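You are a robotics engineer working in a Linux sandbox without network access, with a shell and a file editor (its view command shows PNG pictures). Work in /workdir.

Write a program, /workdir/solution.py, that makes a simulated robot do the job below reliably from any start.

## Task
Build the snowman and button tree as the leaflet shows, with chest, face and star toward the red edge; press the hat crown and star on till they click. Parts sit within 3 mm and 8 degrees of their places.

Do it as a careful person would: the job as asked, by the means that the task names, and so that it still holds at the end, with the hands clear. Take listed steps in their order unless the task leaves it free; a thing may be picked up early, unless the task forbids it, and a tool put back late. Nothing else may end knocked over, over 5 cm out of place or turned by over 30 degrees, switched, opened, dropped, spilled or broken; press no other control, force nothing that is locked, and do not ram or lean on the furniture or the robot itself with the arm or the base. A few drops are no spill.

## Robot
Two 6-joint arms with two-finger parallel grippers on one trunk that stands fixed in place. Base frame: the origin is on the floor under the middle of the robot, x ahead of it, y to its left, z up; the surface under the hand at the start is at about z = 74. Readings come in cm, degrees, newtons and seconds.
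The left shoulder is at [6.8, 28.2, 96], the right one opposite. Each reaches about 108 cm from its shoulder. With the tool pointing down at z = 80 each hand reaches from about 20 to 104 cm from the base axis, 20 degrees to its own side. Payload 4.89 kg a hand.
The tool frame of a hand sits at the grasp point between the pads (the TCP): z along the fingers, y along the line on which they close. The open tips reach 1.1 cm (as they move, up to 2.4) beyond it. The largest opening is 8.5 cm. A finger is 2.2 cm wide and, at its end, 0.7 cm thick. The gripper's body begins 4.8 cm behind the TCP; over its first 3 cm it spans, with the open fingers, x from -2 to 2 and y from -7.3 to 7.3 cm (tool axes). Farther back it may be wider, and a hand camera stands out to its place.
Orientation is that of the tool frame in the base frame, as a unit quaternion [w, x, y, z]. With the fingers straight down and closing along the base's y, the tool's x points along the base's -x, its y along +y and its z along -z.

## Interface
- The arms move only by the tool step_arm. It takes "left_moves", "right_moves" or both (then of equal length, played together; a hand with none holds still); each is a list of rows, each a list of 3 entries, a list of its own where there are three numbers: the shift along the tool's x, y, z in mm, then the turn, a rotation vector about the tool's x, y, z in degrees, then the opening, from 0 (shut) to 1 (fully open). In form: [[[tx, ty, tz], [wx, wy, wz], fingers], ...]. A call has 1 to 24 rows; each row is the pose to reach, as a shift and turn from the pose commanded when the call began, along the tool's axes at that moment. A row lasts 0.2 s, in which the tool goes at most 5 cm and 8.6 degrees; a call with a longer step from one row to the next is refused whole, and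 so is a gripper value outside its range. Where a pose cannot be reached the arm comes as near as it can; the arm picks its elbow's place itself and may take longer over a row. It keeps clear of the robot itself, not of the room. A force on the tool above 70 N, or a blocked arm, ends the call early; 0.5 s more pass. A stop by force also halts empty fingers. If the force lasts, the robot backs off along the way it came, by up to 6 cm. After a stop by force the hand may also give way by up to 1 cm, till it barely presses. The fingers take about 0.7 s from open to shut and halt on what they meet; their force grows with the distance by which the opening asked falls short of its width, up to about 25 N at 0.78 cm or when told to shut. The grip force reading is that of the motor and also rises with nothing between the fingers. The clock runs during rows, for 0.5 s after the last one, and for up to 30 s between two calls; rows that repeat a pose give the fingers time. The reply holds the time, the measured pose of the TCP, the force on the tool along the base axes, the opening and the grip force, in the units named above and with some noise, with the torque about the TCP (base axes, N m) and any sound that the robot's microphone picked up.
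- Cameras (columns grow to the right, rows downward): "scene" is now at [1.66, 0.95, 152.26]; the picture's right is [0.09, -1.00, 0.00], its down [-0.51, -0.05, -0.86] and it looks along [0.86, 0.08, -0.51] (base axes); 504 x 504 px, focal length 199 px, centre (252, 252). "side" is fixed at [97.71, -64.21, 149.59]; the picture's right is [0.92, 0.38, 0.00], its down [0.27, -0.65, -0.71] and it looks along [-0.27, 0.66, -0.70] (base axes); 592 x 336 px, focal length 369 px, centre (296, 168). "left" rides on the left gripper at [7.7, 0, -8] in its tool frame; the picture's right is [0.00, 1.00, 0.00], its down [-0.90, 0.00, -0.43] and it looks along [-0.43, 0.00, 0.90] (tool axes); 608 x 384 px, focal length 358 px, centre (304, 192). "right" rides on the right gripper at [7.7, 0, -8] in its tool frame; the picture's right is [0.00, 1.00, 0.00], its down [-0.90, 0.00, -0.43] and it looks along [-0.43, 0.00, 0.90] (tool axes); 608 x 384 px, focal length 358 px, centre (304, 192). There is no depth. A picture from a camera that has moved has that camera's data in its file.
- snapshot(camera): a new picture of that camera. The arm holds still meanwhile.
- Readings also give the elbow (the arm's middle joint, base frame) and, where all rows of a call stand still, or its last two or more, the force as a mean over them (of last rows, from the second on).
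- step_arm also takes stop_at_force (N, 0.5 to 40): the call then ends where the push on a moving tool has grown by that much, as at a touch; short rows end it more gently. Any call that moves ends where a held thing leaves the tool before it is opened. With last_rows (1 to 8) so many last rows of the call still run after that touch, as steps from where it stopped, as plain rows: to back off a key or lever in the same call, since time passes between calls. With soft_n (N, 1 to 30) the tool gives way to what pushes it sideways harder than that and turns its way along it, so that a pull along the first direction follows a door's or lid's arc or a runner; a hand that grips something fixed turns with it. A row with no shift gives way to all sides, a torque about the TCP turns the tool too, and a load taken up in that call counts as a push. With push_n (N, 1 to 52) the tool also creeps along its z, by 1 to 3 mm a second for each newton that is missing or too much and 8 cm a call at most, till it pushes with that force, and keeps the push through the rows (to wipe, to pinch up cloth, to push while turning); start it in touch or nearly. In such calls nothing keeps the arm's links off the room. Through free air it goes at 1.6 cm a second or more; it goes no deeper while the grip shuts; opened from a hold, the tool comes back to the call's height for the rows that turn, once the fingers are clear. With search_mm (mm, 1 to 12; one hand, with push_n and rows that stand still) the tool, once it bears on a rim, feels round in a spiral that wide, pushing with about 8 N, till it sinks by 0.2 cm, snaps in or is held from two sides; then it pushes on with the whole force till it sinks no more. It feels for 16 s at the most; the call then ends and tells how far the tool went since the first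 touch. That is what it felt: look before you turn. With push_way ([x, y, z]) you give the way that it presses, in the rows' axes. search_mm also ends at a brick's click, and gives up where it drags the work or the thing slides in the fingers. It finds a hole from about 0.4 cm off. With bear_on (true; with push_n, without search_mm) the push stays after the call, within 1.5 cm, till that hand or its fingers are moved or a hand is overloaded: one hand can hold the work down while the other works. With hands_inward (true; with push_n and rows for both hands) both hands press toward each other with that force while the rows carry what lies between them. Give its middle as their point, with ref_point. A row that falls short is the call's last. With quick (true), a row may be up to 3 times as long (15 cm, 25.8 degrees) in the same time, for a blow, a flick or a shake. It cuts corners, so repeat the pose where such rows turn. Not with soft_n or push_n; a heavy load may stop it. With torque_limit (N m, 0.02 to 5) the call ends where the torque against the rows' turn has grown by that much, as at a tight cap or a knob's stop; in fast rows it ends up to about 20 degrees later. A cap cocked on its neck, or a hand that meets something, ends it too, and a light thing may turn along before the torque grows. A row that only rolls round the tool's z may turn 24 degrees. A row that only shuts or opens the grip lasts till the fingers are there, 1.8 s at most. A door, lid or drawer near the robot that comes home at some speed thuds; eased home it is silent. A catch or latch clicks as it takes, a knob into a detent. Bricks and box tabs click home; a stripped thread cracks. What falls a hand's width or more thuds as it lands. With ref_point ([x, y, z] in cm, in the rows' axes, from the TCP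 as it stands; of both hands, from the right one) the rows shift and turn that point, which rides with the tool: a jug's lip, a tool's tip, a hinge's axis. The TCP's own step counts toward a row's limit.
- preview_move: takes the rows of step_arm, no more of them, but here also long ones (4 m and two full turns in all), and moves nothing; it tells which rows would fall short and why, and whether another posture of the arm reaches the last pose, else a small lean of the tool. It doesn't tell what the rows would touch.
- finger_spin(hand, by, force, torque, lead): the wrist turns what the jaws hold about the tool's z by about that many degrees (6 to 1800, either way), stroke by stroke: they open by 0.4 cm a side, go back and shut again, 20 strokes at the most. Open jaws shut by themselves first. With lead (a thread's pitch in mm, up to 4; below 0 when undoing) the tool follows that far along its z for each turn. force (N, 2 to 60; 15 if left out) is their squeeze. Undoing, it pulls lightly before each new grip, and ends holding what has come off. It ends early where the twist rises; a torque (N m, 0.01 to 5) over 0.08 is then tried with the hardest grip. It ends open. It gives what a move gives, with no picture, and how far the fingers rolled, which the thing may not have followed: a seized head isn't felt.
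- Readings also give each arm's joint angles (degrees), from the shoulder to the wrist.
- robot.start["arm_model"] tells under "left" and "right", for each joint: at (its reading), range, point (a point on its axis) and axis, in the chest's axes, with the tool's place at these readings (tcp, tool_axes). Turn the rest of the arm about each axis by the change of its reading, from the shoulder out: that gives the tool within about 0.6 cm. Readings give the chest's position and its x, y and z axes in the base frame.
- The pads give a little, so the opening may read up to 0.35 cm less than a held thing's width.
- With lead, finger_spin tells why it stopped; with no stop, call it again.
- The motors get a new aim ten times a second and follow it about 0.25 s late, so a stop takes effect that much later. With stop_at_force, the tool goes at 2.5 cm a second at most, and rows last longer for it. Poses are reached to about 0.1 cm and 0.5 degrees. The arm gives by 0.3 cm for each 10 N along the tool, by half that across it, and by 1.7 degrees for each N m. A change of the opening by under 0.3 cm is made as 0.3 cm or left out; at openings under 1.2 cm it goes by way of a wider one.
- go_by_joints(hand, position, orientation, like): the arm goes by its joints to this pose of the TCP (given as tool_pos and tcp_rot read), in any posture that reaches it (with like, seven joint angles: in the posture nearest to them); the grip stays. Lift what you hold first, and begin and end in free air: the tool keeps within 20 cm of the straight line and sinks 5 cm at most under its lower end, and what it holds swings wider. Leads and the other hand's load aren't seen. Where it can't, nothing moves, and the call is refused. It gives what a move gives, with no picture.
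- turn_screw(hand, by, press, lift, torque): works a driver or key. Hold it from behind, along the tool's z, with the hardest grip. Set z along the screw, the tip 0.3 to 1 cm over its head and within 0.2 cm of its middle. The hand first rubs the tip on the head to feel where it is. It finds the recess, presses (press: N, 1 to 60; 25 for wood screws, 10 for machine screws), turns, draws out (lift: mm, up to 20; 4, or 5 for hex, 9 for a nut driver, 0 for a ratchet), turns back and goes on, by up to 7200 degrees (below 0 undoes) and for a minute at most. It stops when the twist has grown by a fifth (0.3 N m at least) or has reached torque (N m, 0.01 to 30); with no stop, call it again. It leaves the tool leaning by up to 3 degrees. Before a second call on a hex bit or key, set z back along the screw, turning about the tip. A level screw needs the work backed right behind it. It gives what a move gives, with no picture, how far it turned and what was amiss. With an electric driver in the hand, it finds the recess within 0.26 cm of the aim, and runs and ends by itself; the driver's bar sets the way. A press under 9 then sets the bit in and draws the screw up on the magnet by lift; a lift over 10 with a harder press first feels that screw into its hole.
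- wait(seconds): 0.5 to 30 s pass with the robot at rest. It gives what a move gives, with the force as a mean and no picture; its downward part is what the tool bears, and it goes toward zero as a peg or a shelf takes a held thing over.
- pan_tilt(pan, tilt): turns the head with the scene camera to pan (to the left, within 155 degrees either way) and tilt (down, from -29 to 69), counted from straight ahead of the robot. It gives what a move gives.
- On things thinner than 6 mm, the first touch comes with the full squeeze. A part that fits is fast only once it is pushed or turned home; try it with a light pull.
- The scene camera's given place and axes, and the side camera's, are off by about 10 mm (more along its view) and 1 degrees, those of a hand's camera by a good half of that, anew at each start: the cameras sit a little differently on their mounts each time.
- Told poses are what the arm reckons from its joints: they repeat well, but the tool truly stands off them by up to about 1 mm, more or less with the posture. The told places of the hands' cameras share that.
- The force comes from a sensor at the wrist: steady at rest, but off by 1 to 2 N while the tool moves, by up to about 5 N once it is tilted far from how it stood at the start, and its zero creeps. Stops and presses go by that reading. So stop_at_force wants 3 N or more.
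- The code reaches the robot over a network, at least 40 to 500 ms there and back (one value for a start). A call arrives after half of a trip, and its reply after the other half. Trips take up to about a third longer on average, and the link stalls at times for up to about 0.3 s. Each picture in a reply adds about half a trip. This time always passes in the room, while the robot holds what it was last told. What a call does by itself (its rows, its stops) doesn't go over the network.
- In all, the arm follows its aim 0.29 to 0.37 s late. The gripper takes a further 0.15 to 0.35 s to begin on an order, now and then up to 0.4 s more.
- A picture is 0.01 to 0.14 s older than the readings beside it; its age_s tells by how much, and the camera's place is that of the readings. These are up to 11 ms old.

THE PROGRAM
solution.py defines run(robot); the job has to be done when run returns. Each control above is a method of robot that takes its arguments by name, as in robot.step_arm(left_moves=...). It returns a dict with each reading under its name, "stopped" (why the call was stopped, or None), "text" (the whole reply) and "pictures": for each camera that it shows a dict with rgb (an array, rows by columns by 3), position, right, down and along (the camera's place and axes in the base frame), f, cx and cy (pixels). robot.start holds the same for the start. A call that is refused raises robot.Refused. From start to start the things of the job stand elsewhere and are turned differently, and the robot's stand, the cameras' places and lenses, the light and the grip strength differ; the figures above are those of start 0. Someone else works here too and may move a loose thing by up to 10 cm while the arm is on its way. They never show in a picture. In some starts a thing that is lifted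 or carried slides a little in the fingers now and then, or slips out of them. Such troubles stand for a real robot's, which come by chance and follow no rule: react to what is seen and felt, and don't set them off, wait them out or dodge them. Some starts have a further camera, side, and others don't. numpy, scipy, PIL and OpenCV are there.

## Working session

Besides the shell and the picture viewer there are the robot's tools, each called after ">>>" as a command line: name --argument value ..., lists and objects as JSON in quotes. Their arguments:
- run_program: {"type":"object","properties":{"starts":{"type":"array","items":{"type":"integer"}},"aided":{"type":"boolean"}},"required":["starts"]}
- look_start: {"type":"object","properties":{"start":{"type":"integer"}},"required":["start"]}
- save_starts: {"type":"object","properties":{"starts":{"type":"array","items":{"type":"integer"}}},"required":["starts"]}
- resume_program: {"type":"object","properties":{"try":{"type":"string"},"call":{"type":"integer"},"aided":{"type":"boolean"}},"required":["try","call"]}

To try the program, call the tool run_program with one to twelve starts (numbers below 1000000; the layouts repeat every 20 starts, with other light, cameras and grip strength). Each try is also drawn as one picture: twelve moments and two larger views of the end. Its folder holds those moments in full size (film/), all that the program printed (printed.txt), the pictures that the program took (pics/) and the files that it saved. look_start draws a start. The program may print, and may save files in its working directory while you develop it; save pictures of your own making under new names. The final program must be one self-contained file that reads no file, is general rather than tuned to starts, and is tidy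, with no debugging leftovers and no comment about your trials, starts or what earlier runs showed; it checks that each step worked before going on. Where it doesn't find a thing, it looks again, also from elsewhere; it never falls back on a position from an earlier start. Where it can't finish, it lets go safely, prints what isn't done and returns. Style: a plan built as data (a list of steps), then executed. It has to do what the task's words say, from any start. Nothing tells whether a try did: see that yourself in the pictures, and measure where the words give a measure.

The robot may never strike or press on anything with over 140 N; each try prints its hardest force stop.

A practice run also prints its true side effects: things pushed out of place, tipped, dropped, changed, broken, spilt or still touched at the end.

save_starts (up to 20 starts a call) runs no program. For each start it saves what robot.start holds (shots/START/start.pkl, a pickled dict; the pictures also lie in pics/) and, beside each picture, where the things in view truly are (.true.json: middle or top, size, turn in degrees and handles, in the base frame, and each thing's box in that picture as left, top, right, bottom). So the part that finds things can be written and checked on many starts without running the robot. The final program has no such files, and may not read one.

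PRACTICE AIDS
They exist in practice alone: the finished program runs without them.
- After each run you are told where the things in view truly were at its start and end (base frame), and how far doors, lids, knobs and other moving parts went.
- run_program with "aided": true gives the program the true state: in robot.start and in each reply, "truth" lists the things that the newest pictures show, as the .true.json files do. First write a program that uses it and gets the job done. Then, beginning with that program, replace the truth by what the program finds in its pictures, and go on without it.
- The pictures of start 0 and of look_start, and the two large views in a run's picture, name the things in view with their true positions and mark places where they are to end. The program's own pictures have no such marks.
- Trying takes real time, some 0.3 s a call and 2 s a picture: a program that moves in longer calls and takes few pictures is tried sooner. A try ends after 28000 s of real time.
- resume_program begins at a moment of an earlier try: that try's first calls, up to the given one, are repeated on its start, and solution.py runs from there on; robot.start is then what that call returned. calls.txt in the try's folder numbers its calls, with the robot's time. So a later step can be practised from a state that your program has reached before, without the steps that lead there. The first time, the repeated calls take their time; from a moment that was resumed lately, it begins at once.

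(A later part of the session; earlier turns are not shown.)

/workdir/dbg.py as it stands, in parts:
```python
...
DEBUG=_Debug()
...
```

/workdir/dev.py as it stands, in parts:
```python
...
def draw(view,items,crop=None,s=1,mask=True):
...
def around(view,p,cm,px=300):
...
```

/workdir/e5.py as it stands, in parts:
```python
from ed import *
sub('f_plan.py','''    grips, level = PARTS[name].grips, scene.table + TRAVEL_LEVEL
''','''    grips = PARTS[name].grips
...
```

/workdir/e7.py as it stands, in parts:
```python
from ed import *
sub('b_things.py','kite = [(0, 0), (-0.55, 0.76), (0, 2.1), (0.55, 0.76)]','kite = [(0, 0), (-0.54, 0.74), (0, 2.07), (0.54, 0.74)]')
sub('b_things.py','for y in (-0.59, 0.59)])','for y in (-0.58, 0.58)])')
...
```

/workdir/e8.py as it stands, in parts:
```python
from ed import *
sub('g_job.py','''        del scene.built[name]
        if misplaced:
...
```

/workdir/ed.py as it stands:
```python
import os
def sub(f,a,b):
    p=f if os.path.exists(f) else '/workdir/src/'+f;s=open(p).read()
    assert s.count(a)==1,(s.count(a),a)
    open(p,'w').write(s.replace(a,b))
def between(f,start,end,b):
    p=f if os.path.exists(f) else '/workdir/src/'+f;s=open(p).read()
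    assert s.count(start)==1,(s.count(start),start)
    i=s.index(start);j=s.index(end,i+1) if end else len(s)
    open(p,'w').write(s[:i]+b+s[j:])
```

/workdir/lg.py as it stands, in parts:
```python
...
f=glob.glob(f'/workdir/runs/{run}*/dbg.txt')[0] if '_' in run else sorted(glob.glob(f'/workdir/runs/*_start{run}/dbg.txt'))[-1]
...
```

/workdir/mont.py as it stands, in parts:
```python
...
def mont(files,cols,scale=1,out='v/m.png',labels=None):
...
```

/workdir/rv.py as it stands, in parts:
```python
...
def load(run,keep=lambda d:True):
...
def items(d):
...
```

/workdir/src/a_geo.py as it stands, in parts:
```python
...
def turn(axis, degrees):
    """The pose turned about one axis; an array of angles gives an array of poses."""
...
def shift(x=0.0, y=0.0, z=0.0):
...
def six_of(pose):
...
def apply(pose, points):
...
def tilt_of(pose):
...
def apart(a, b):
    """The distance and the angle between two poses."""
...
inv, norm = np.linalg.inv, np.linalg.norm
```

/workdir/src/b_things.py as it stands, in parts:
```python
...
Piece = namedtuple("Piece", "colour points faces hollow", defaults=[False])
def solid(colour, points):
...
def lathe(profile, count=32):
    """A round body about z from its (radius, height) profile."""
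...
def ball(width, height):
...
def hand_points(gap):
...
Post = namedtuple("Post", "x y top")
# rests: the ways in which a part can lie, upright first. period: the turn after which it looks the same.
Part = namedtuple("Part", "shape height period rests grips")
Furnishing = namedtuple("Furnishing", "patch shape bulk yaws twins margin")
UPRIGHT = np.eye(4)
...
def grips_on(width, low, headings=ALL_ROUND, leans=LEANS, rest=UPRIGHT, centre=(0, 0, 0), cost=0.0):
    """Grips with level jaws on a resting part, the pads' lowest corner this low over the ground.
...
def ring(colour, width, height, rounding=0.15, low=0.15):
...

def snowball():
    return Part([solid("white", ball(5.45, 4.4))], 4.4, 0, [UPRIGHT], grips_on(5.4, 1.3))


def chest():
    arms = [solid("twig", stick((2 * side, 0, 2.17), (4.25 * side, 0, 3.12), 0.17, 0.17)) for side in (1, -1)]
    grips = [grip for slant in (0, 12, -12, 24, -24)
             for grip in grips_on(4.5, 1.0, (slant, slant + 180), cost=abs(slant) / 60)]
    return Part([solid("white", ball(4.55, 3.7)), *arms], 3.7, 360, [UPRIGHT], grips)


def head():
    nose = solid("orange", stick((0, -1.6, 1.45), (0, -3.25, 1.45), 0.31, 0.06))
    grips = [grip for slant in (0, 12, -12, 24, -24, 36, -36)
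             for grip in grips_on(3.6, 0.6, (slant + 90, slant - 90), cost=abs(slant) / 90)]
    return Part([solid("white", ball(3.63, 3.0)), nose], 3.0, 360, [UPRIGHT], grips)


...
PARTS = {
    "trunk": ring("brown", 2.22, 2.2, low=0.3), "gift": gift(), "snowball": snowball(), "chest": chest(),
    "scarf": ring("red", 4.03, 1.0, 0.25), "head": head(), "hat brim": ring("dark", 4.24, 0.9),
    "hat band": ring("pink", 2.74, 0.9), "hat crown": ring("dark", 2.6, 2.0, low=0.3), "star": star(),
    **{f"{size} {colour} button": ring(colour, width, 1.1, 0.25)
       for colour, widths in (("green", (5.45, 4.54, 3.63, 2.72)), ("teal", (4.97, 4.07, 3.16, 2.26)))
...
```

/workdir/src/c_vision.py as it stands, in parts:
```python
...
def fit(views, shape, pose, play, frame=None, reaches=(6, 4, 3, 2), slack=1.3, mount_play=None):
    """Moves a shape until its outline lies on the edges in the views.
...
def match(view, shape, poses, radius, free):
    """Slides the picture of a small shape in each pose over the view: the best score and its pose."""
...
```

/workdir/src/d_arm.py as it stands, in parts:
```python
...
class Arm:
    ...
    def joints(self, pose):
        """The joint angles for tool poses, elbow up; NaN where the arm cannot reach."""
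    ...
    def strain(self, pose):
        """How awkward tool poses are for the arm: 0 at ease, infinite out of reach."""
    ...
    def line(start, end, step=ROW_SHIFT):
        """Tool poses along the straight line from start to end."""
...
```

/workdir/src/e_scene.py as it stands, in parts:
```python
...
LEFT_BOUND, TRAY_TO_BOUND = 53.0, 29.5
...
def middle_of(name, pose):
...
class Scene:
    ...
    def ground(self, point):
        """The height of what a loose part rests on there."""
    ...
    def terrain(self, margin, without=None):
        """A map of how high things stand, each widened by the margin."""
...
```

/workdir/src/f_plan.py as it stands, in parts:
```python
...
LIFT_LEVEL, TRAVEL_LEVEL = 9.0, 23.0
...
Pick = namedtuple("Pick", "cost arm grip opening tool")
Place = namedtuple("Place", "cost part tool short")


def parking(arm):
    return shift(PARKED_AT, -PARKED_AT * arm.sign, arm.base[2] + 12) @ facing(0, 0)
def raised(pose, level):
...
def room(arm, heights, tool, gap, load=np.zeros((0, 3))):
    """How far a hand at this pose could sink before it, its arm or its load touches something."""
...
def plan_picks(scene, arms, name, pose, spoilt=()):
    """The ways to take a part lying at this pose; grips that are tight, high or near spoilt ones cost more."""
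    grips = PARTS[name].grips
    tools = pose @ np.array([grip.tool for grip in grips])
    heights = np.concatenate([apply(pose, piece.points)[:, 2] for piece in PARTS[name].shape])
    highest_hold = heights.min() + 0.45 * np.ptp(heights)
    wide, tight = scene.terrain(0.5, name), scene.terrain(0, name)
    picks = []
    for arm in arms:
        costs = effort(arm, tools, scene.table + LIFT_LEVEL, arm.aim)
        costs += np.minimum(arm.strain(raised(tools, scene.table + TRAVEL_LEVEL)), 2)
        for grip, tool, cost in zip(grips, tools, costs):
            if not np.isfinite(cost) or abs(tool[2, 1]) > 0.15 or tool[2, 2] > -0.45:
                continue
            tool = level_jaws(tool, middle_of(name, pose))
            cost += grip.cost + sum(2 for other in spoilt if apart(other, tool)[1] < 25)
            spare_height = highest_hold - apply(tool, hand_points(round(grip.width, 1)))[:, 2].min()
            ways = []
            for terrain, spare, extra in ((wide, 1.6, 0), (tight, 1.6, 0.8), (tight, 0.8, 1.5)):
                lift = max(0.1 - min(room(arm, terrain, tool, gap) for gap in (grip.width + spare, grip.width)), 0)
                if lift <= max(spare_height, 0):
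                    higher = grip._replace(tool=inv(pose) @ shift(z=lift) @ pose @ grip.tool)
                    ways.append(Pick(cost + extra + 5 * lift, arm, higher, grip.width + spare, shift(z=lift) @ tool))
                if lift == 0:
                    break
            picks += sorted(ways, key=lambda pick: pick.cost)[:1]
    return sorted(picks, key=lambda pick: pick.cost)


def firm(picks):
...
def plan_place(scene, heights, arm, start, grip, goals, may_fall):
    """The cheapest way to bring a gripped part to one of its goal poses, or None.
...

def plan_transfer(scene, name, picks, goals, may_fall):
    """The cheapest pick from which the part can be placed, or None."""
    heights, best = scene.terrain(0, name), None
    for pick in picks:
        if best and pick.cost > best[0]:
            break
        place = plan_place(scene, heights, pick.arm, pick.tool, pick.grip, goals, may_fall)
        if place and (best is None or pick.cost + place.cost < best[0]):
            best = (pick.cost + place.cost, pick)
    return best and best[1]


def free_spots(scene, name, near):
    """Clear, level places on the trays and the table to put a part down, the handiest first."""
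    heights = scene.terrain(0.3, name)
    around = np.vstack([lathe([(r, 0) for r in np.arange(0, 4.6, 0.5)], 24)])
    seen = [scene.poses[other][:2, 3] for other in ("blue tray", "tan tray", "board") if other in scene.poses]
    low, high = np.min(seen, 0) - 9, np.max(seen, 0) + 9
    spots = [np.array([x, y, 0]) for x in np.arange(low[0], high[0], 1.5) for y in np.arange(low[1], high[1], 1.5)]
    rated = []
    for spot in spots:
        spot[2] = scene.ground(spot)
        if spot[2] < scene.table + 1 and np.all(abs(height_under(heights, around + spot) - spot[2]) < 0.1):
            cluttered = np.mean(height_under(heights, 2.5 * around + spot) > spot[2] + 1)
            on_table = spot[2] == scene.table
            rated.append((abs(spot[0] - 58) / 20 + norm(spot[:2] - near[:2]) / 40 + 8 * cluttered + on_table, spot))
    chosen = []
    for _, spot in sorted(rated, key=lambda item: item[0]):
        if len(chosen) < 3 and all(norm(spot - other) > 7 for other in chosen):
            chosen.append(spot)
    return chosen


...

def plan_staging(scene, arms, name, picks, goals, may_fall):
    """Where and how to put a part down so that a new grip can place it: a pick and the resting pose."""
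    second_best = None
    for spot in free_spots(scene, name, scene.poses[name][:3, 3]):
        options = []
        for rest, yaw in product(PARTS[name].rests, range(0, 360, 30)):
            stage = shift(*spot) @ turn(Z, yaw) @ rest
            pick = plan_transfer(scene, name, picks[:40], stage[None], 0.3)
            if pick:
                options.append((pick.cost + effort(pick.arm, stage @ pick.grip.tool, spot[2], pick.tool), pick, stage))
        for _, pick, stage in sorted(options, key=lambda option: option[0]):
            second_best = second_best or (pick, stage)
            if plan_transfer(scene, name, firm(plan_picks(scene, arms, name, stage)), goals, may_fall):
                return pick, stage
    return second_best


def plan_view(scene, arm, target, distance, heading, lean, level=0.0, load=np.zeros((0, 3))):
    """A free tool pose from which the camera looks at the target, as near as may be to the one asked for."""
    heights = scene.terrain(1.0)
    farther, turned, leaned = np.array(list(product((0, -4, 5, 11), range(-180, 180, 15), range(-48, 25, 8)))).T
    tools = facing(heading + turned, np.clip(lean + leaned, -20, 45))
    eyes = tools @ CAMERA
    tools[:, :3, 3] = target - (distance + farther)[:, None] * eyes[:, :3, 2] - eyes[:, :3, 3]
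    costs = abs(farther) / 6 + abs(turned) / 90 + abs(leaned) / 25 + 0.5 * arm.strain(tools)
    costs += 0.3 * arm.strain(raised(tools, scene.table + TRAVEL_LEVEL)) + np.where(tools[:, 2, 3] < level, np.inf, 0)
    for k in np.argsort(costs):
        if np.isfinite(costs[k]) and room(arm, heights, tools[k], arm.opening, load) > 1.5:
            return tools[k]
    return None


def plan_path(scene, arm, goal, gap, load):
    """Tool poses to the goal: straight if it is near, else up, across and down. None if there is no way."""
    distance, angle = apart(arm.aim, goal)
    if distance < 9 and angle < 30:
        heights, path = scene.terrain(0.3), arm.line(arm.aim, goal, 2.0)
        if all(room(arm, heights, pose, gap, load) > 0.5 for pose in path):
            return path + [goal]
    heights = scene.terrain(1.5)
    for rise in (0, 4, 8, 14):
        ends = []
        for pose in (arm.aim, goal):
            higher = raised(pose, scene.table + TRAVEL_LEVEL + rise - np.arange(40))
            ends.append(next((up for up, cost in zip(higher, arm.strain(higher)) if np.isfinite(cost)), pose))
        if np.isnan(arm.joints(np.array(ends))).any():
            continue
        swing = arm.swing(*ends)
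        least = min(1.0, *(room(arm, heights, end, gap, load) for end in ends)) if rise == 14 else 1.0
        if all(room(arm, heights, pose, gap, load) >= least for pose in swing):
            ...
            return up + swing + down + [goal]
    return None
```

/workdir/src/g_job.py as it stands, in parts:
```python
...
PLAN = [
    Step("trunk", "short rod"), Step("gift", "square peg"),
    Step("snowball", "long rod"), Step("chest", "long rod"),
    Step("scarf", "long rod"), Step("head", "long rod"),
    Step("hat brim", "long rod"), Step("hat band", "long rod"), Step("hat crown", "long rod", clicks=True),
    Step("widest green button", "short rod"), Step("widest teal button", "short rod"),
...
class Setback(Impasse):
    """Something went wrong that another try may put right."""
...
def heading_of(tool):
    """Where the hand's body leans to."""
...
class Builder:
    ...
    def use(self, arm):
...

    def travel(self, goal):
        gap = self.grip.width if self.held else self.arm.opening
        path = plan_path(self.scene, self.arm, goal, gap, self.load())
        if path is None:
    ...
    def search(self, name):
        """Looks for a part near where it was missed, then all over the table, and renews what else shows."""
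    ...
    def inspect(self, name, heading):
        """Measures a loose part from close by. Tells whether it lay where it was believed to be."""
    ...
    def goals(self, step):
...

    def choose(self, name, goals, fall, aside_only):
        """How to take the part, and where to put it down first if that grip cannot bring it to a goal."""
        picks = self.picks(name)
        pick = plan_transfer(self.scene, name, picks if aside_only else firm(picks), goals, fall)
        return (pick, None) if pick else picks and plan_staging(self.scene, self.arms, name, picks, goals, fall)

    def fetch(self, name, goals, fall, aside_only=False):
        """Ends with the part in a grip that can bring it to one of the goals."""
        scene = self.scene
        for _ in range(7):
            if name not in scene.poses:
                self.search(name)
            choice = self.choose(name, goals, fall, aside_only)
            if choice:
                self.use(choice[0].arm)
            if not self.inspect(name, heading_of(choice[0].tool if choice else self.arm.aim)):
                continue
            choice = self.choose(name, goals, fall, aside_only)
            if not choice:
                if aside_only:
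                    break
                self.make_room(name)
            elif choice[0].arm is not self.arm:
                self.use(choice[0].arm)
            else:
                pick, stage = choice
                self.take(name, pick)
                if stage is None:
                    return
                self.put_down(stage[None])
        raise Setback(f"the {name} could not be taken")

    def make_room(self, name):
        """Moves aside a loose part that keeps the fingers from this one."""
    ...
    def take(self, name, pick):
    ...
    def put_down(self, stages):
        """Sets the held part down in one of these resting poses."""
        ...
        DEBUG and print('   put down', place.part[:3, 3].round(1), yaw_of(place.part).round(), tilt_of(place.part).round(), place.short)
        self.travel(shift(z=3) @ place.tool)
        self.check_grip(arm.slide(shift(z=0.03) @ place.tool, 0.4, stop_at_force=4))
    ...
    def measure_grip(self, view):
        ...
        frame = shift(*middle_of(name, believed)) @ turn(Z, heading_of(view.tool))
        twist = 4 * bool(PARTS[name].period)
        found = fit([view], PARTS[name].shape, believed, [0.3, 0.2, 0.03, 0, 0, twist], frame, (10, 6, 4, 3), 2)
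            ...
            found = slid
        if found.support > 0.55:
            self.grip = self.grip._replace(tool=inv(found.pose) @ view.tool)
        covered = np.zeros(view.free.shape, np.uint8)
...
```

View /workdir/v/a.png

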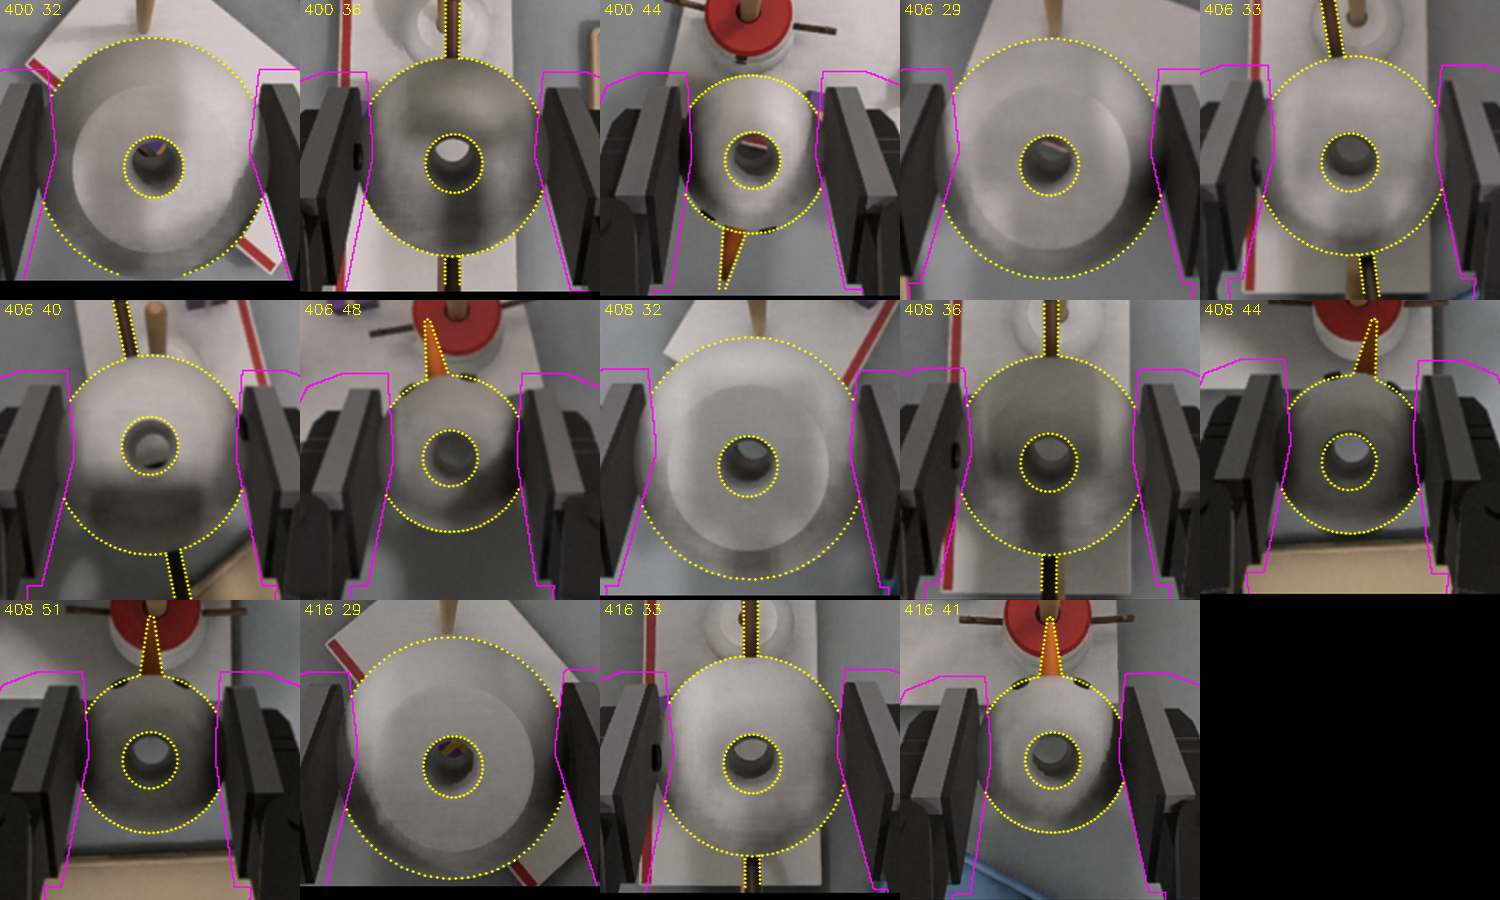

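```bash
cd /workdir && python - <<'E'
from ed import *
sub('b_things.py','''# rests: the ways in which a part can lie, upright first. period: the turn after which it looks the same.
Part = namedtuple("Part", "shape height period rests grips")''','''# period: the turn after which a part looks the same. rests: the ways in which it can lie, upright first.
# details: further outlines that show while it is held.
Part = namedtuple("Part", "shape height period rests grips details", defaults=[[]])''')
sub('b_things.py','''def snowball():
    return Part([solid("white", ball(5.45, 4.4))], 4.4, 0, [UPRIGHT], grips_on(5.4, 1.3))
''','''def snowy(width, height, period, trimmings, grips):
    hole = Piece("white", lathe([(0.57, height + 0.01)]), None, hollow=True)
    return Part([solid("white", ball(width, height)), *trimmings], height, period, [UPRIGHT], grips, [hole])
''')
sub('b_things.py','Part([solid("white", ball(4.55, 3.7)), *arms], 3.7, 360, [UPRIGHT], grips)','snowy(4.55, 3.7, 360, arms, grips)')
sub('b_things.py','Part([solid("white", ball(3.63, 3.0)), nose], 3.0, 360, [UPRIGHT], grips)','snowy(3.63, 3.0, 360, [nose], grips)')
sub('b_things.py','"snowball": snowball(), "chest": chest(),\n    "scarf": ring("red", 4.03, 1.0, 0.25), "head": head(), "hat brim"','"snowball": snowy(5.45, 4.4, 0, [], grips_on(5.4, 1.3)),\n    "chest": chest(), "scarf": ring("red", 4.03, 1.0, 0.25), "head": head(), "hat brim"')
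between('g_job.py','''        twist = 4 * bool(PARTS[name].period)''','''        if found.support > 0.55:
            self.grip''','''        shape, twist = PARTS[name].shape + PARTS[name].details, 4 * (PARTS[name].period == 360)
        found = fit([view], shape, believed, [0.3, 0.2, 0, 0, 0, twist], frame, (10, 6, 4, 4), 2.5)
        slid = fit([view], shape, believed, [0.8, 0.1, 0, 0, 0, twist], frame, (26, 16, 10, 6, 4, 4), 2.5)
        DEBUG and print('   in hand', name, *[(round(f.support, 2), f.points, six_of(inv(frame) @ f.pose @ inv(believed) @ frame).round(2)) for f in (found, slid)])
        if slid.support > found.support + 0.08:
            found = slid
''')
E
for r in 021_start417 015_start318 021_start418 015_start313; do python lg.py $r star 900; python rv.py $r | tr '|' '\n' | grep -E 'star|survey c[0-9]{3}' | tr '\n' '|'; echo; done
```

```text
# star 636.4 sight .91 [81.84 -27.26 75.01] -3.8 94.5 [-.07 .05 .01] | take right cost 4.7 h -94 l 38 4 4.8 | pregrip .94 93 [-.01 -.04 -.06] | star: the fingers shut to 2.5 cm instead of on the star; trying again | sight .9 [81.77 -26.97 75.03] 9.9 95.1 [.53 .32 0] | take right cost 2.4 h -80 l -38 4 5.6 | pregrip .71 100 [.05 -.03 .04] | gap 4 [0 .6 -.2] | put down [58.2 -27 74.5] -30 0 0 | sight .93 [58.49 -27.2 74.51] 150.3 0 [.27 -.2 0] | take right cost .1 h -210 l 33 1.2 2.8 | pregrip 1 53 [-.02 .01 0] | gap 1.21 [-.4 -.2 1.4] | in hand .98 17 [.13 .02 .01 0 0 2.04] .98 16 [.12 0 .13 0 0 1.12] | tb .99 129 [.2 -.1 -.03] | tip .88 8 [.01 -.04] | place h -182 l 33 short 0 cost 0 | down True left .2 of 1.4 [.41 -.28 .9] lag [.06 -.08] | press 12 False .18 [-.7 .1 13.9] | press 20 False .17 [.4 -.3 17.1] | heard: snap t 722.8 call 362 | press 28 False .11 [-1.8 -1.3 20.9] | tb .97 220 [.05 -.08 .0
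 89 survey c312 | 94 look star c330 | 95 pregrip star c332 | 96 look star c338 | 97 pregrip star c341 | 98 look star c350 | 99 pregrip star c352 | 100 hover star c356 | 101 after star c367|
# star 649.6 sight .77 [74.3 -41.49 75.5] 156.5 94.4 [.01 0 -.01] | take right cost 3.5 h 66 l 44 4 5.6 | pregrip .97 104 [-.07 .05 -.03] | star: the fingers shut to 2.5 cm instead of on the star; trying again | tb 1 14 [-.02 -.07 .1] | track blue tray 0 0 [0 0 0] | track tan tray 1 92 [.05 -.01 -.05] | sight .92 [74.48 -41.95 75.41] 173.3 92.2 [.01 .02 .01] | take right cost 4.2 h -7 l 32 4.96 6.56 | pregrip .96 106 [.01 0 -.03] | gap 4.95 [-.2 -.2 -1.3] | put down [57.6 -40.1 75.4] 180 95 0 | sight .91 [57.58 -40.17 75.6] 179.6 96.3 [-.02 -.12 .14] | take right cost 1.3 h 90 l 56 4 5.6 | pregrip .76 112 [-.05 .03 .42] | gap 4 [.2 -.8 -1.5] | put down [57.6 -37.5 74.5] -150 0 0 | sight .82 [57.53 -37.45 74.46] 28.7 0 [-.1 .01 0] | take right cost .1 h 29 l 33 1.2 2.8 | pregrip .88 58 [.06 .01 0] | gap 1.2 [.3 -1 -1.1] | in hand .77 24 [.02 .07 -.01 0 0 -.69] .96 23 [.06 0 -.24 0 .47 -.14] | tb .98 1
 81 survey c280 | 95 look star c329 | 96 pregrip star c331 | 97 survey c338 | 98 look star c340 | 99 pregrip star c342 | 100 look star c350 | 101 pregrip star c352 | 102 look star c361 | 103 pregrip star c363 | 104 hover star c367 | 105 after star c377|
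# star 654.7 sight .82 [74.24 -41.47 75.46] 156.7 95.7 [-.15 .1 .02] | take right cost 3.7 h 67 l 46 4 5.6 | pregrip .96 99 [.01 .01 -.1] | gap 4 [3.2 -.6 -.2] | put down [59 -37.5 74.4] 180 0 0 | heard: thud t 685.8 call 337 | stopped: stopped in row 10 right hand: the held thing left the tool; the commanded pose is now th [59.04 -39.96 90.21] [1.4 -.6 1.5] 0 | star: the slipped out of the fingers; trying again | sight 0 [64.12 -34.41 75.35] -80 95 [2.63 2.53 -1.75] | sight 0 [60.18 -43.18 75.35] -170 95 [.7 -3.38 -1.75] | tb 0 0 [0 0 0] | track blue tray 0 0 [0 0 0] | track tan tray 1 90 [0 .01 .01] | sight .92 [57.35 -19.23 75.48] -46.6 96 [.03 -.03 -.01] | take right cost .4 h -137 l 46 4 5.6 | pregrip .96 103 [0 -.05 .03] | gap 4.04 [.5 .7 .9] | put down [59 -24 74.4] 60 0 0 | sight .84 [59.03 -23.97 74.4] 63.2 0 [-.02 0 0] | take right cost .9 h -117 l 22 1.2 2.8 | pregrip .98 54 [-.04 .01 0] |
 60 survey c206 | 94 look star c331 | 95 pregrip star c333 | 96 look star c340 | 97 look star c342 | 98 survey c345 | 99 look star c347 | 100 pregrip star c349 | 101 look star c358 | 102 pregrip star c360 | 103 hover star c364 | 104 after star c374|
# star 640.2 tb 1 236 [.02 -.05 .07] | track blue tray 1 51 [.04 .11 0] | track tan tray 1 33 [-.02 -.64 .02] | tb .99 768 [.02 .02 -.04] | track blue tray .99 335 [-.01 -.01 .05] | track tan tray .78 109 [.05 -.63 .11] | tb .97 572 [-.04 0 -.04] | track blue tray .96 59 [0 .2 -.04] | track tan tray .94 402 [-.08 .63 -.09] | tb .98 148 [.04 .01 .1] | track blue tray 1 24 [0 .15 .07] | track tan tray 0 0 [0 0 0] | tb 0 0 [0 0 0] | track blue tray 1 39 [-.05 -.02 -.02] | track tan tray 0 0 [0 0 0] | tb 0 0 [0 0 0] | track blue tray 1 66 [-.05 -.04 0] | track tan tray 0 0 [0 0 0] | tb 1 240 [-.04 -.01 0] | track blue tray .97 38 [-.08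 .16 .09] | track tan tray 0 0 [0 0 0] | tb 1 128 [0 .02 -.01] | track blue tray 1 19 [.01 .25 .13] | track tan tray 1 17 [0 -.61 .01] | tb 0 0 [0 0 0] | track blue tray 1 54 [-.07 .06 -.06] | track tan tray 0 0 [0 0 0] | tb 0 0 [0 0 0] | track blue tray .75 4 [-.11 .1 -.15
 98 survey c331 | 99 survey c333 | 100 survey c335 | 101 survey c337 | 102 survey c339 | 103 survey c341 | 104 survey c344 | 105 survey c346 | 106 survey c348 | 107 survey c350 | 108 survey c352 | 109 survey c355 | 110 survey c357 | 111 survey c359 | 112 survey c361 | 113 survey c363 | 114 survey c365 | 115 survey c367 | 116 survey c370 | 117 survey c372 | 118 survey c374 | 119 survey c376 | 120 survey c378 | 121 survey c380 | 122 survey c382 | 123 look star c384 | 124 pregrip star c386 | 125 survey c391 | 126 survey c393 | 127 survey c395 | 128 survey c397 | 129 survey c399 | 130 survey c401 | 131 survey c404 | 132 survey c406 | 133 survey c408 | 134 survey c410 | 135 survey c412 | 136 survey c415 | 137 survey c417 | 138 survey c419 | 139 survey c421 | 140 survey c423 | 141 look star c426 | 142 pregrip star c428 | 143 look star c437 | 144 pregrip star c439 | 145 look star c449 | 146 pregrip star c451 | 147 hover star c455 | 148 after star c465|
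```

```bash
cd /workdir && cat > t37.py <<'E'
from rv import *
ims=[];lab=[]
for run,ks in [('021_start417',[94,95,96,97]),('021_start418',[94,95]),('015_start318',[98,99]),('015_start313',[123,124,141,142])]:
    for d in load(run,lambda d:d['k'] in ks):
        v=d['view'];P=d['scene'].poses['star']
        ims.append(draw(v,items(d),**around(v,middle_of('star',P),6,380)));lab.append(f"{run[-3:]} {d['k']} {d['tag']}")
        if d['tag'].startswith('pre'):
            t=shift(z=-6.16)@v.tool
            print(run,d['k'],'lowest pad corner',(apply(t,hand_points(4.0))[:,2].min()-d['scene'].ground(middle_of('star',P))).round(2))
mont(ims,4,1,'v/a.png',lab)
E
python t37.py; grep -A3 'take star' runs/015_start313/dbg.txt | cut -c1-200
```

```text
021_start417 95 lowest pad corner 0.88
021_start417 97 lowest pad corner 0.26
021_start418 95 lowest pad corner 0.87
015_start318 99 lowest pad corner 0.47
015_start313 124 lowest pad corner 0.32
015_start313 142 lowest pad corner 0.51
   take star right cost 0.3 heading -144.0 lean 44.0 4.0 5.6
   pregrip 0.82 105 [-0.06  0.05 -0.04]
   gap 4.0 [1.3 1.4 1. ]
   put down [ 58.9 -14.9  74.4] -30.0 0.0 0
--
   take star right cost 0.6 heading -234.0 lean 45.0 4.0 5.6
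   pregrip 0.82 112 [ 0.03 -0.01 -0.02]
   gap 4.0 [-0.2 -0.9 -0.4]
   put down [ 58.9 -12.2  75.4] 0.0 95.0 0.022003136423197137
--
   take star right cost 0.3 heading -96.0 lean 43.0 4.0 5.6
   pregrip 0.86 107 [ 0.02 -0.03 -0.1 ]
   gap 4.0 [2.3 1.2 2.5]
   put down [ 58.9 -14.8  74.4] 90.0 0.0 0
--
   take star left cost 1.2 heading 89.0 lean 22.0 1.2 2.8
   pregrip 0.66 58 [ 0.02  0.11 -0.  ]
   gap 1.19 [-0.9  1.2 -0.1]
   in hand star ((0.81), 18, ([ 0.12, -0.  , -0.  ,  0.  , -0.  , -0.15])) ((0.87), 17, ([ 0.12, -0.  , -0.02,  0.  ,  0.55, -0.09]))
```

View /workdir/v/a.png

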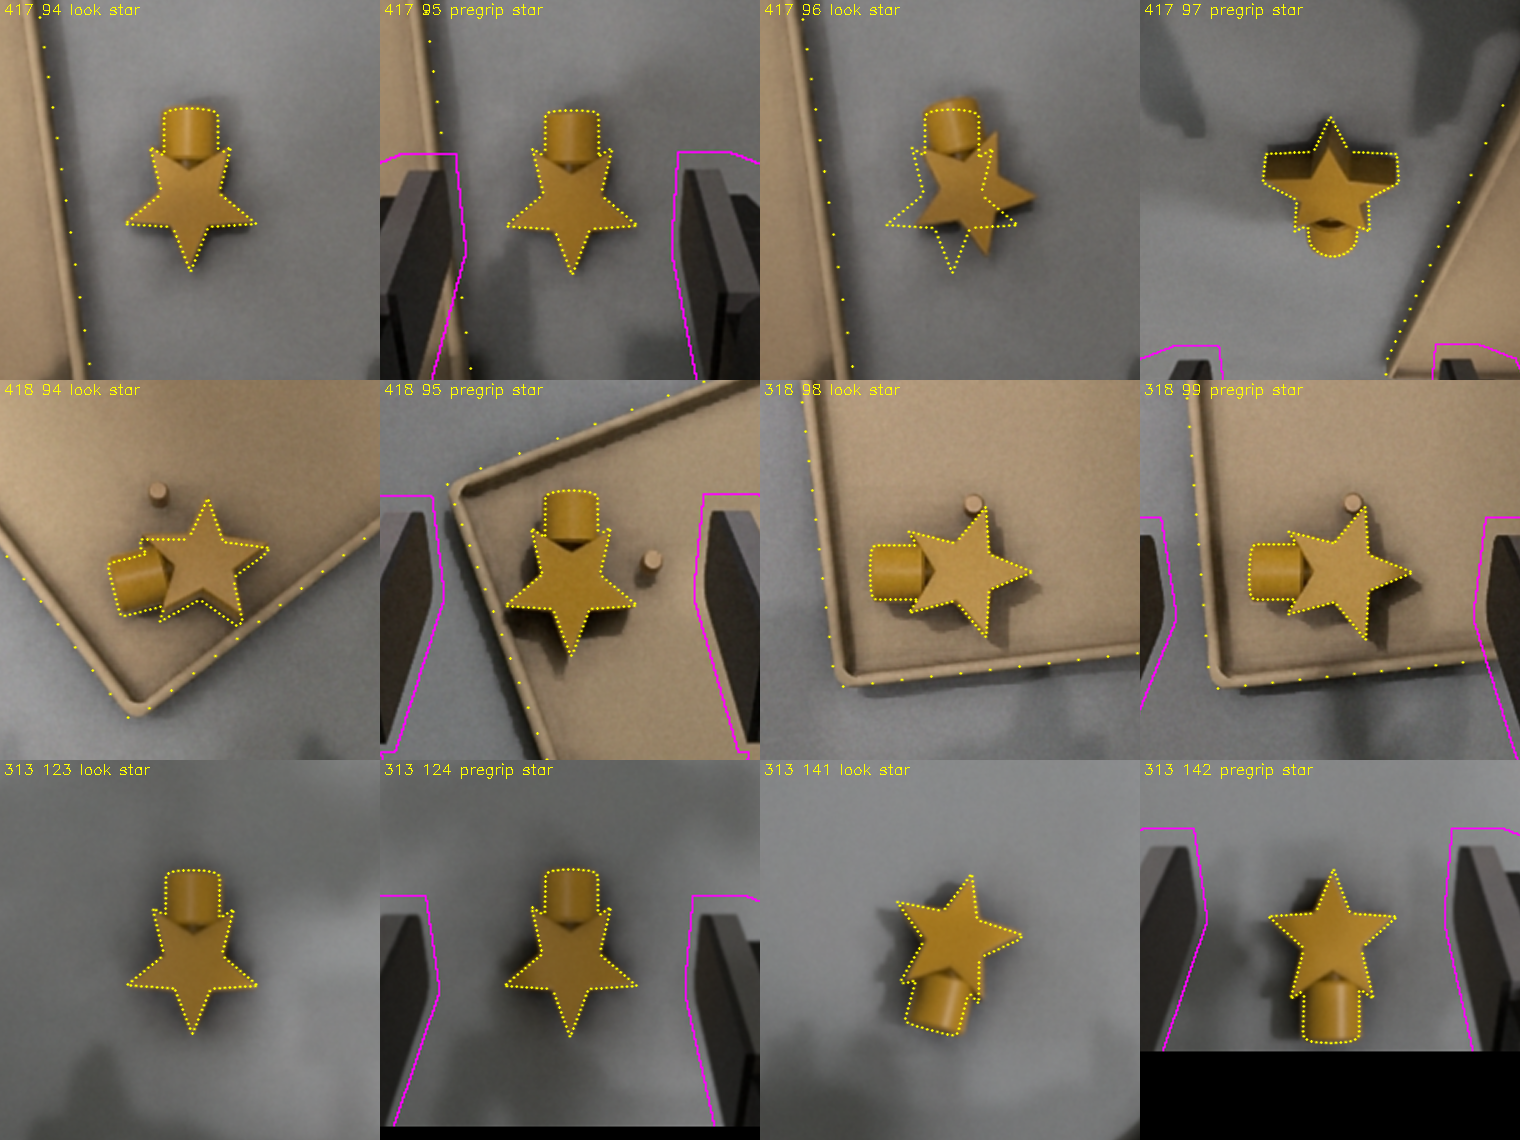

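```bash
cd /workdir && python - <<'E'
import glob,re
for f in sorted(glob.glob('runs/0[12][1345]_*/dbg.txt')):
    n=None;o=[]
    for l in open(f):
        m=re.match(r'\s+place (.*) heading.* short ([\d.]+)',l)
        if m:n=m[1];first=True;sh=m[2]
        m=re.match(r'\s+down (\w+) left (\S+) of (\S+) (\[.*?\])',l)
        if m and n not in('star','hat crown','gift'):
            if float(m[2])>.13 or m[1]=='True':o.append(f"{n[:9]} {m[1][0]} {m[2]}/{m[3]}")
    print(f[5:17],o)
E
cat t24.py
```

```text
011_start206 []
014_start209 ['trunk T 11.78/12.4', 'snowball T 13.61/14.13', 'scarf T 6.53/7.1', 'large tea F 0.15/6.9', 'medium gr T 5.4/5.8', 'small gre F 0.17/3.6']
014_start211 []
014_start214 ['scarf T 0.07/7.1']
014_start217 []
015_start301 []
015_start302 []
015_start303 ['large gre T 7.33/7.99', 'small gre F 0.14/3.4']
015_start304 ['widest te F 0.15/9.1', 'medium gr T 5.25/5.8']
015_start305 []
015_start307 []
015_start310 ['trunk T 11.72/12.4', 'snowball F 0.22/14.08', 'chest F 0.16/10.8', 'scarf F 0.2/7.05', 'hat brim F 0.19/3.1', 'hat band F 0.21/2.19', 'widest te T 8.58/9.1', 'large tea T 6.3/6.85']
015_start313 []
015_start315 ['large gre F 0.16/8.0', 'large tea F 0.19/6.9', 'medium gr F 0.17/5.8', 'medium te F 0.16/4.7', 'small gre F 0.19/3.6']
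015_start316 ['trunk F 0.23/12.4', 'small gre T 3.08/3.6', 'small tea F 0.14/2.5']
015_start318 []
015_start319 []
021_start400 ['head F 0.37/6.1', 'hat band F 0.14/2.2', 'small tea T 1.8/2.5']
021_start406 ['chest T 7.23/10.8', 'scarf T 6.51/7.1', 'scarf T 6.61/7.1']
021_start408 ['large tea F 0.29/6.9']
021_start409 []
021_start410 []
021_start411 []
021_start412 ['widest gr T 0.12/10.2']
021_start413 []
021_start414 ['chest F 0.15/10.39', 'scarf F 0.16/7.1']
021_start416 ['hat brim F 0.15/3.1', 'hat band F 0.14/2.2', 'large tea F 0.15/6.9']
021_start417 []
021_start418 ['hat brim F 0.16/3.1']
from rv import *
L=load('015_start310');s=L[-1]['scene'];arms=[Arm(fr,'right'),Arm(fr,'left')];del L
rng=np.random.default_rng(0);T=s.poses['tan tray'];s.poses.pop('star',None)
if abs(wrap(yaw_of(T),180))>45: print('yaw',yaw_of(T))
hx,hy=14.45,13.5
for name in sys.argv[1:]:
  part=PARTS[name];s.built.pop(name,None)
  for where in('out','in','corner'):
    bad=[];N=40
    for k in range(N):
        yaw=rng.uniform(0,360);g=rng.uniform(0,1,2)
        R=turn(Z,yaw)@part.rests[-1];P=np.vstack([apply(R,p.points) for p in part.shape])
        if where=='out': p=shift(hx+g[0]-P[:,0].min(),rng.uniform(-8,8),0)
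        elif where=='in': p=shift(hx-.4-g[0]-P[:,0].max(),rng.uniform(-5,5),.5)
        else: p=shift(hx-.4-g[0]-P[:,0].max(),-hy+.4+g[1]-P[:,1].min(),.5)
        s.poses[name]=T@p@R
        if not plan_picks(s,arms,name,s.poses[name]): bad.append((round(yaw),*g.round(1)[:1+(where=='corner')].tolist()))
    print(name,where,len(bad),'/',N,sorted(bad)[:14]);del s.poses[name]
```

```bash
cd /workdir && python - <<'E'
from ed import *
sub('f_plan.py','cost + extra + 5 * lift, arm','cost + extra + 4 * lift + 14 * lift ** 2, arm')
sub('f_plan.py','Place = namedtuple("Place", "cost part tool short")\n','Place = namedtuple("Place", "cost part tool short")\n# A way to move a part: the pick, and where it is put down first if that grip cannot bring it to its goal.\nTransfer = namedtuple("Transfer", "cost pick stage", defaults=[None])\n')
between('f_plan.py','def plan_transfer(','def free_spots(','''def plan_transfer(scene, name, picks, goals, may_fall):
    """The cheapest way to bring the part to a goal with one of these picks, or None."""
    heights, best = scene.terrain(0, name), None
    for pick in picks:
        if best and pick.cost > best.cost:
            break
        place = plan_place(scene, heights, pick.arm, pick.tool, pick.grip, goals, may_fall)
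        if place and (best is None or pick.cost + place.cost < best.cost):
            best = Transfer(pick.cost + place.cost, pick)
    return best


''')
between('f_plan.py','def plan_staging(','def plan_view(','''def plan_staging(scene, arms, name, picks, goals, may_fall):
    """The cheapest way to put a part down elsewhere, at best so that a new grip can place it, or None."""
    ways = []
    for spot in free_spots(scene, name, scene.poses[name][:3, 3]):
        for rest, yaw in product(PARTS[name].rests, range(0, 360, 30)):
            stage = shift(*spot) @ turn(Z, yaw) @ rest
            first = plan_transfer(scene, name, picks[:40], stage[None], 0.3)
            if first:
                second = plan_transfer(scene, name, firm(plan_picks(scene, arms, name, stage)), goals, may_fall)
                ways.append(Transfer(first.cost + (second.cost if second else 5), first.pick, stage))
        if any(way.cost < 3 for way in ways):
            break
    return min(ways, key=lambda way: way.cost, default=None)


''')
between('f_plan.py','def plan_path(','',"""def plan_path(scene, arm, goal, gap, load, low):
    \"\"\"Tool poses to the goal: straight if it is near, else up, across and down. None if there is no way.

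    With low, the hand stays close over the table where it has plenty of room there.
    \"\"\"
    distance, angle = apart(arm.aim, goal)
    if distance < 9 and angle < 30:
        heights, path = scene.terrain(0.3), arm.line(arm.aim, goal, 2.0)
        if all(room(arm, heights, pose, gap, load) > 0.5 for pose in path):
            return path + [goal]
    levels = [LIFT_LEVEL] * low + [TRAVEL_LEVEL + rise for rise in (0, 4, 8, 14)]
    for level in levels:
        heights, ends = scene.terrain(1.5 if level >= TRAVEL_LEVEL else 3), []
        for pose in (arm.aim, goal):
            higher = raised(pose, scene.table + level - np.arange(40))
            ends.append(next((up for up, cost in zip(higher, arm.strain(higher)) if np.isfinite(cost)), pose))
        if np.isnan(arm.joints(np.array(ends))).any():
            continue
        swing = arm.swing(*ends)
        least = min(1.0, *(room(arm, heights, end, gap, load) for end in ends)) if level == levels[-1] else 1.0
        if all(room(arm, heights, pose, gap, load) >= least for pose in swing):
            up = arm.line(arm.aim, ends[0]) + [ends[0]] if apart(arm.aim, ends[0])[0] > 0.3 else []
            down = [ends[1]] + arm.line(ends[1], goal) if apart(goal, ends[1])[0] > 0.3 else []
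            return up + swing + down + [goal]
    return None
""")
sub('g_job.py','def travel(self, goal):','def travel(self, goal, low=False):')
sub('g_job.py','goal, gap, self.load())','goal, gap, self.load(), low)')
sub('g_job.py','self.travel(shift(z=3) @ place.tool)','self.travel(shift(z=3) @ place.tool, low=True)')
between('g_job.py','    def choose(self','    def make_room(','''    def choose(self, name, goals, fall, aside_only):
        picks = self.picks(name)
        direct = plan_transfer(self.scene, name, picks if aside_only else firm(picks), goals, fall)
        return direct or picks and plan_staging(self.scene, self.arms, name, picks, goals, fall)

    def fetch(self, name, goals, fall, aside_only=False):
        """Ends with the part in a grip that can bring it to one of the goals."""
        scene = self.scene
        for _ in range(7):
            if name not in scene.poses:
                self.search(name)
            way = self.choose(name, goals, fall, aside_only)
            if way:
                self.use(way.pick.arm)
            if not self.inspect(name, heading_of(way.pick.tool if way else self.arm.aim)):
                continue
            way = self.choose(name, goals, fall, aside_only)
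            if not way:
                if aside_only:
                    break
                self.make_room(name)
            elif way.pick.arm is not self.arm:
                self.use(way.pick.arm)
            else:
                self.take(name, way.pick)
                if way.stage is None:
                    return
                self.put_down(way.stage[None])
        raise Setback(f"the {name} could not be taken")

''')
E
cat > t38.py <<'E'
from rv import *
for f in sorted(glob.glob('runs/0[12][51]_*/views.pkl')):
    run=f[5:17]
    L=load(run,lambda d:d['tag']=='pregrip star')
    if not L: continue
    d=L[0];s=d['scene'];b=Builder(fr);b.scene=s;b.arm=b.arms[d['side']=='left'];b.arm.aim=d['view'].tool
    o=b.arms[d['side']!='left'];o.aim=parking(o);s.left_bound=max(s.poses["blue tray"][1, 3] + TRAY_TO_BOUND, LEFT_BOUND)
    t=time.time();w=b.choose('star',b.goals(PLAN[-1]),0,False);t=time.time()-t
    p=w.pick;low=apply(p.tool,hand_points(4.0))[:,2].min()-s.ground(middle_of('star',s.poses['star']))
    msg=''
    if w.stage is not None:
        a=p.arm;a.aim=p.tool;P=s.poses.pop('star');b.held='star';b.grip=p.grip
        path=plan_path(s,a,shift(z=3)@w.stage@p.grip.tool,p.grip.width,b.load(),True);msg=f"top {max(q[2,3] for q in path):.0f} stage {w.stage[:3,3].round()} tilt {tilt_of(w.stage):.0f}"
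    print(run,f"{t:.1f}s cost {w.cost:.1f} pick {p.cost:.1f} {p.arm.side} w{p.grip.width} low {low:.2f}",msg)
E
python t38.py
```

```text
015_start301 2.2s cost 0.9 pick 0.3 right w4.0 low 0.26 top 97 stage [ 59. -25.  74.] tilt 0
015_start302 1.7s cost 2.7 pick 1.2 right w4.0 low 0.67 top 83 stage [ 60. -33.  74.] tilt 0
015_start303 5.1s cost 5.6 pick 0.4 right w4.0 low 0.59 top 83 stage [ 66. -20.  75.] tilt 95
015_start304 3.0s cost 1.3 pick 0.3 right w4.0 low 0.31 top 97 stage [ 59. -27.  74.] tilt 0
015_start305 0.1s cost 0.3 pick 0.0 right w1.2 low 2.49 
015_start307 7.2s cost 4.7 pick 3.7 right w4.0 low 0.40 top 83 stage [ 66. -27.  74.] tilt 0
015_start313 2.9s cost 2.2 pick 0.2 right w4.0 low 0.27 top 97 stage [ 59. -19.  74.] tilt 0
015_start315 1.9s cost 1.2 pick 0.4 right w4.0 low 0.25 top 97 stage [ 66. -30.  74.] tilt 0
015_start318 7.8s cost 8.0 pick 7.2 right w4.0 low 0.85 top 97 stage [ 67. -37.  74.] tilt 0
015_start319 3.9s cost 5.9 pick 0.6 right w4.0 low 0.47 top 83 stage [ 63. -25.  75.] tilt 95
021_start400 3.5s cost 7.3 pick 2.0 right w4.96 low 0.13 top 83 stage [ 72. -17.  75.] tilt 95
021_start406 2.3s cost 2.5 pick 1.0 right w4.0 low 0.22 top 97 stage [ 59. -32.  74.] tilt 0
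021_start408 2.3s cost 1.8 pick 0.6 right w4.0 low 0.21 top 97 stage [ 59. -34.  74.] tilt 0
021_start409 6.6s cost 4.2 pick 2.6 right w4.0 low 0.23 top 97 stage [ 61. -25.  74.] tilt 0
021_start412 2.6s cost 1.2 pick 0.2 right w4.0 low 0.21 top 97 stage [ 59. -31.  74.] tilt 0
021_start413 3.2s cost 3.0 pick 0.2 right w4.0 low 0.23 top 97 stage [ 58. -27.  74.] tilt 0
021_start414 3.1s cost 2.4 pick 1.0 right w4.0 low 0.25 top 97 stage [ 59. -25.  74.] tilt 0
021_start416 6.5s cost 7.9 pick 2.8 right w4.96 low 0.08 top 83 stage [ 59. -18.  75.] tilt 95
021_start417 8.1s cost 7.6 pick 2.4 right w4.0 low 0.23 top 83 stage [ 64. -31.  75.] tilt 95
021_start418 4.3s cost 8.2 pick 3.1 right w4.96 low 0.10 top 83 stage [ 67. -40.  75.] tilt 95
```

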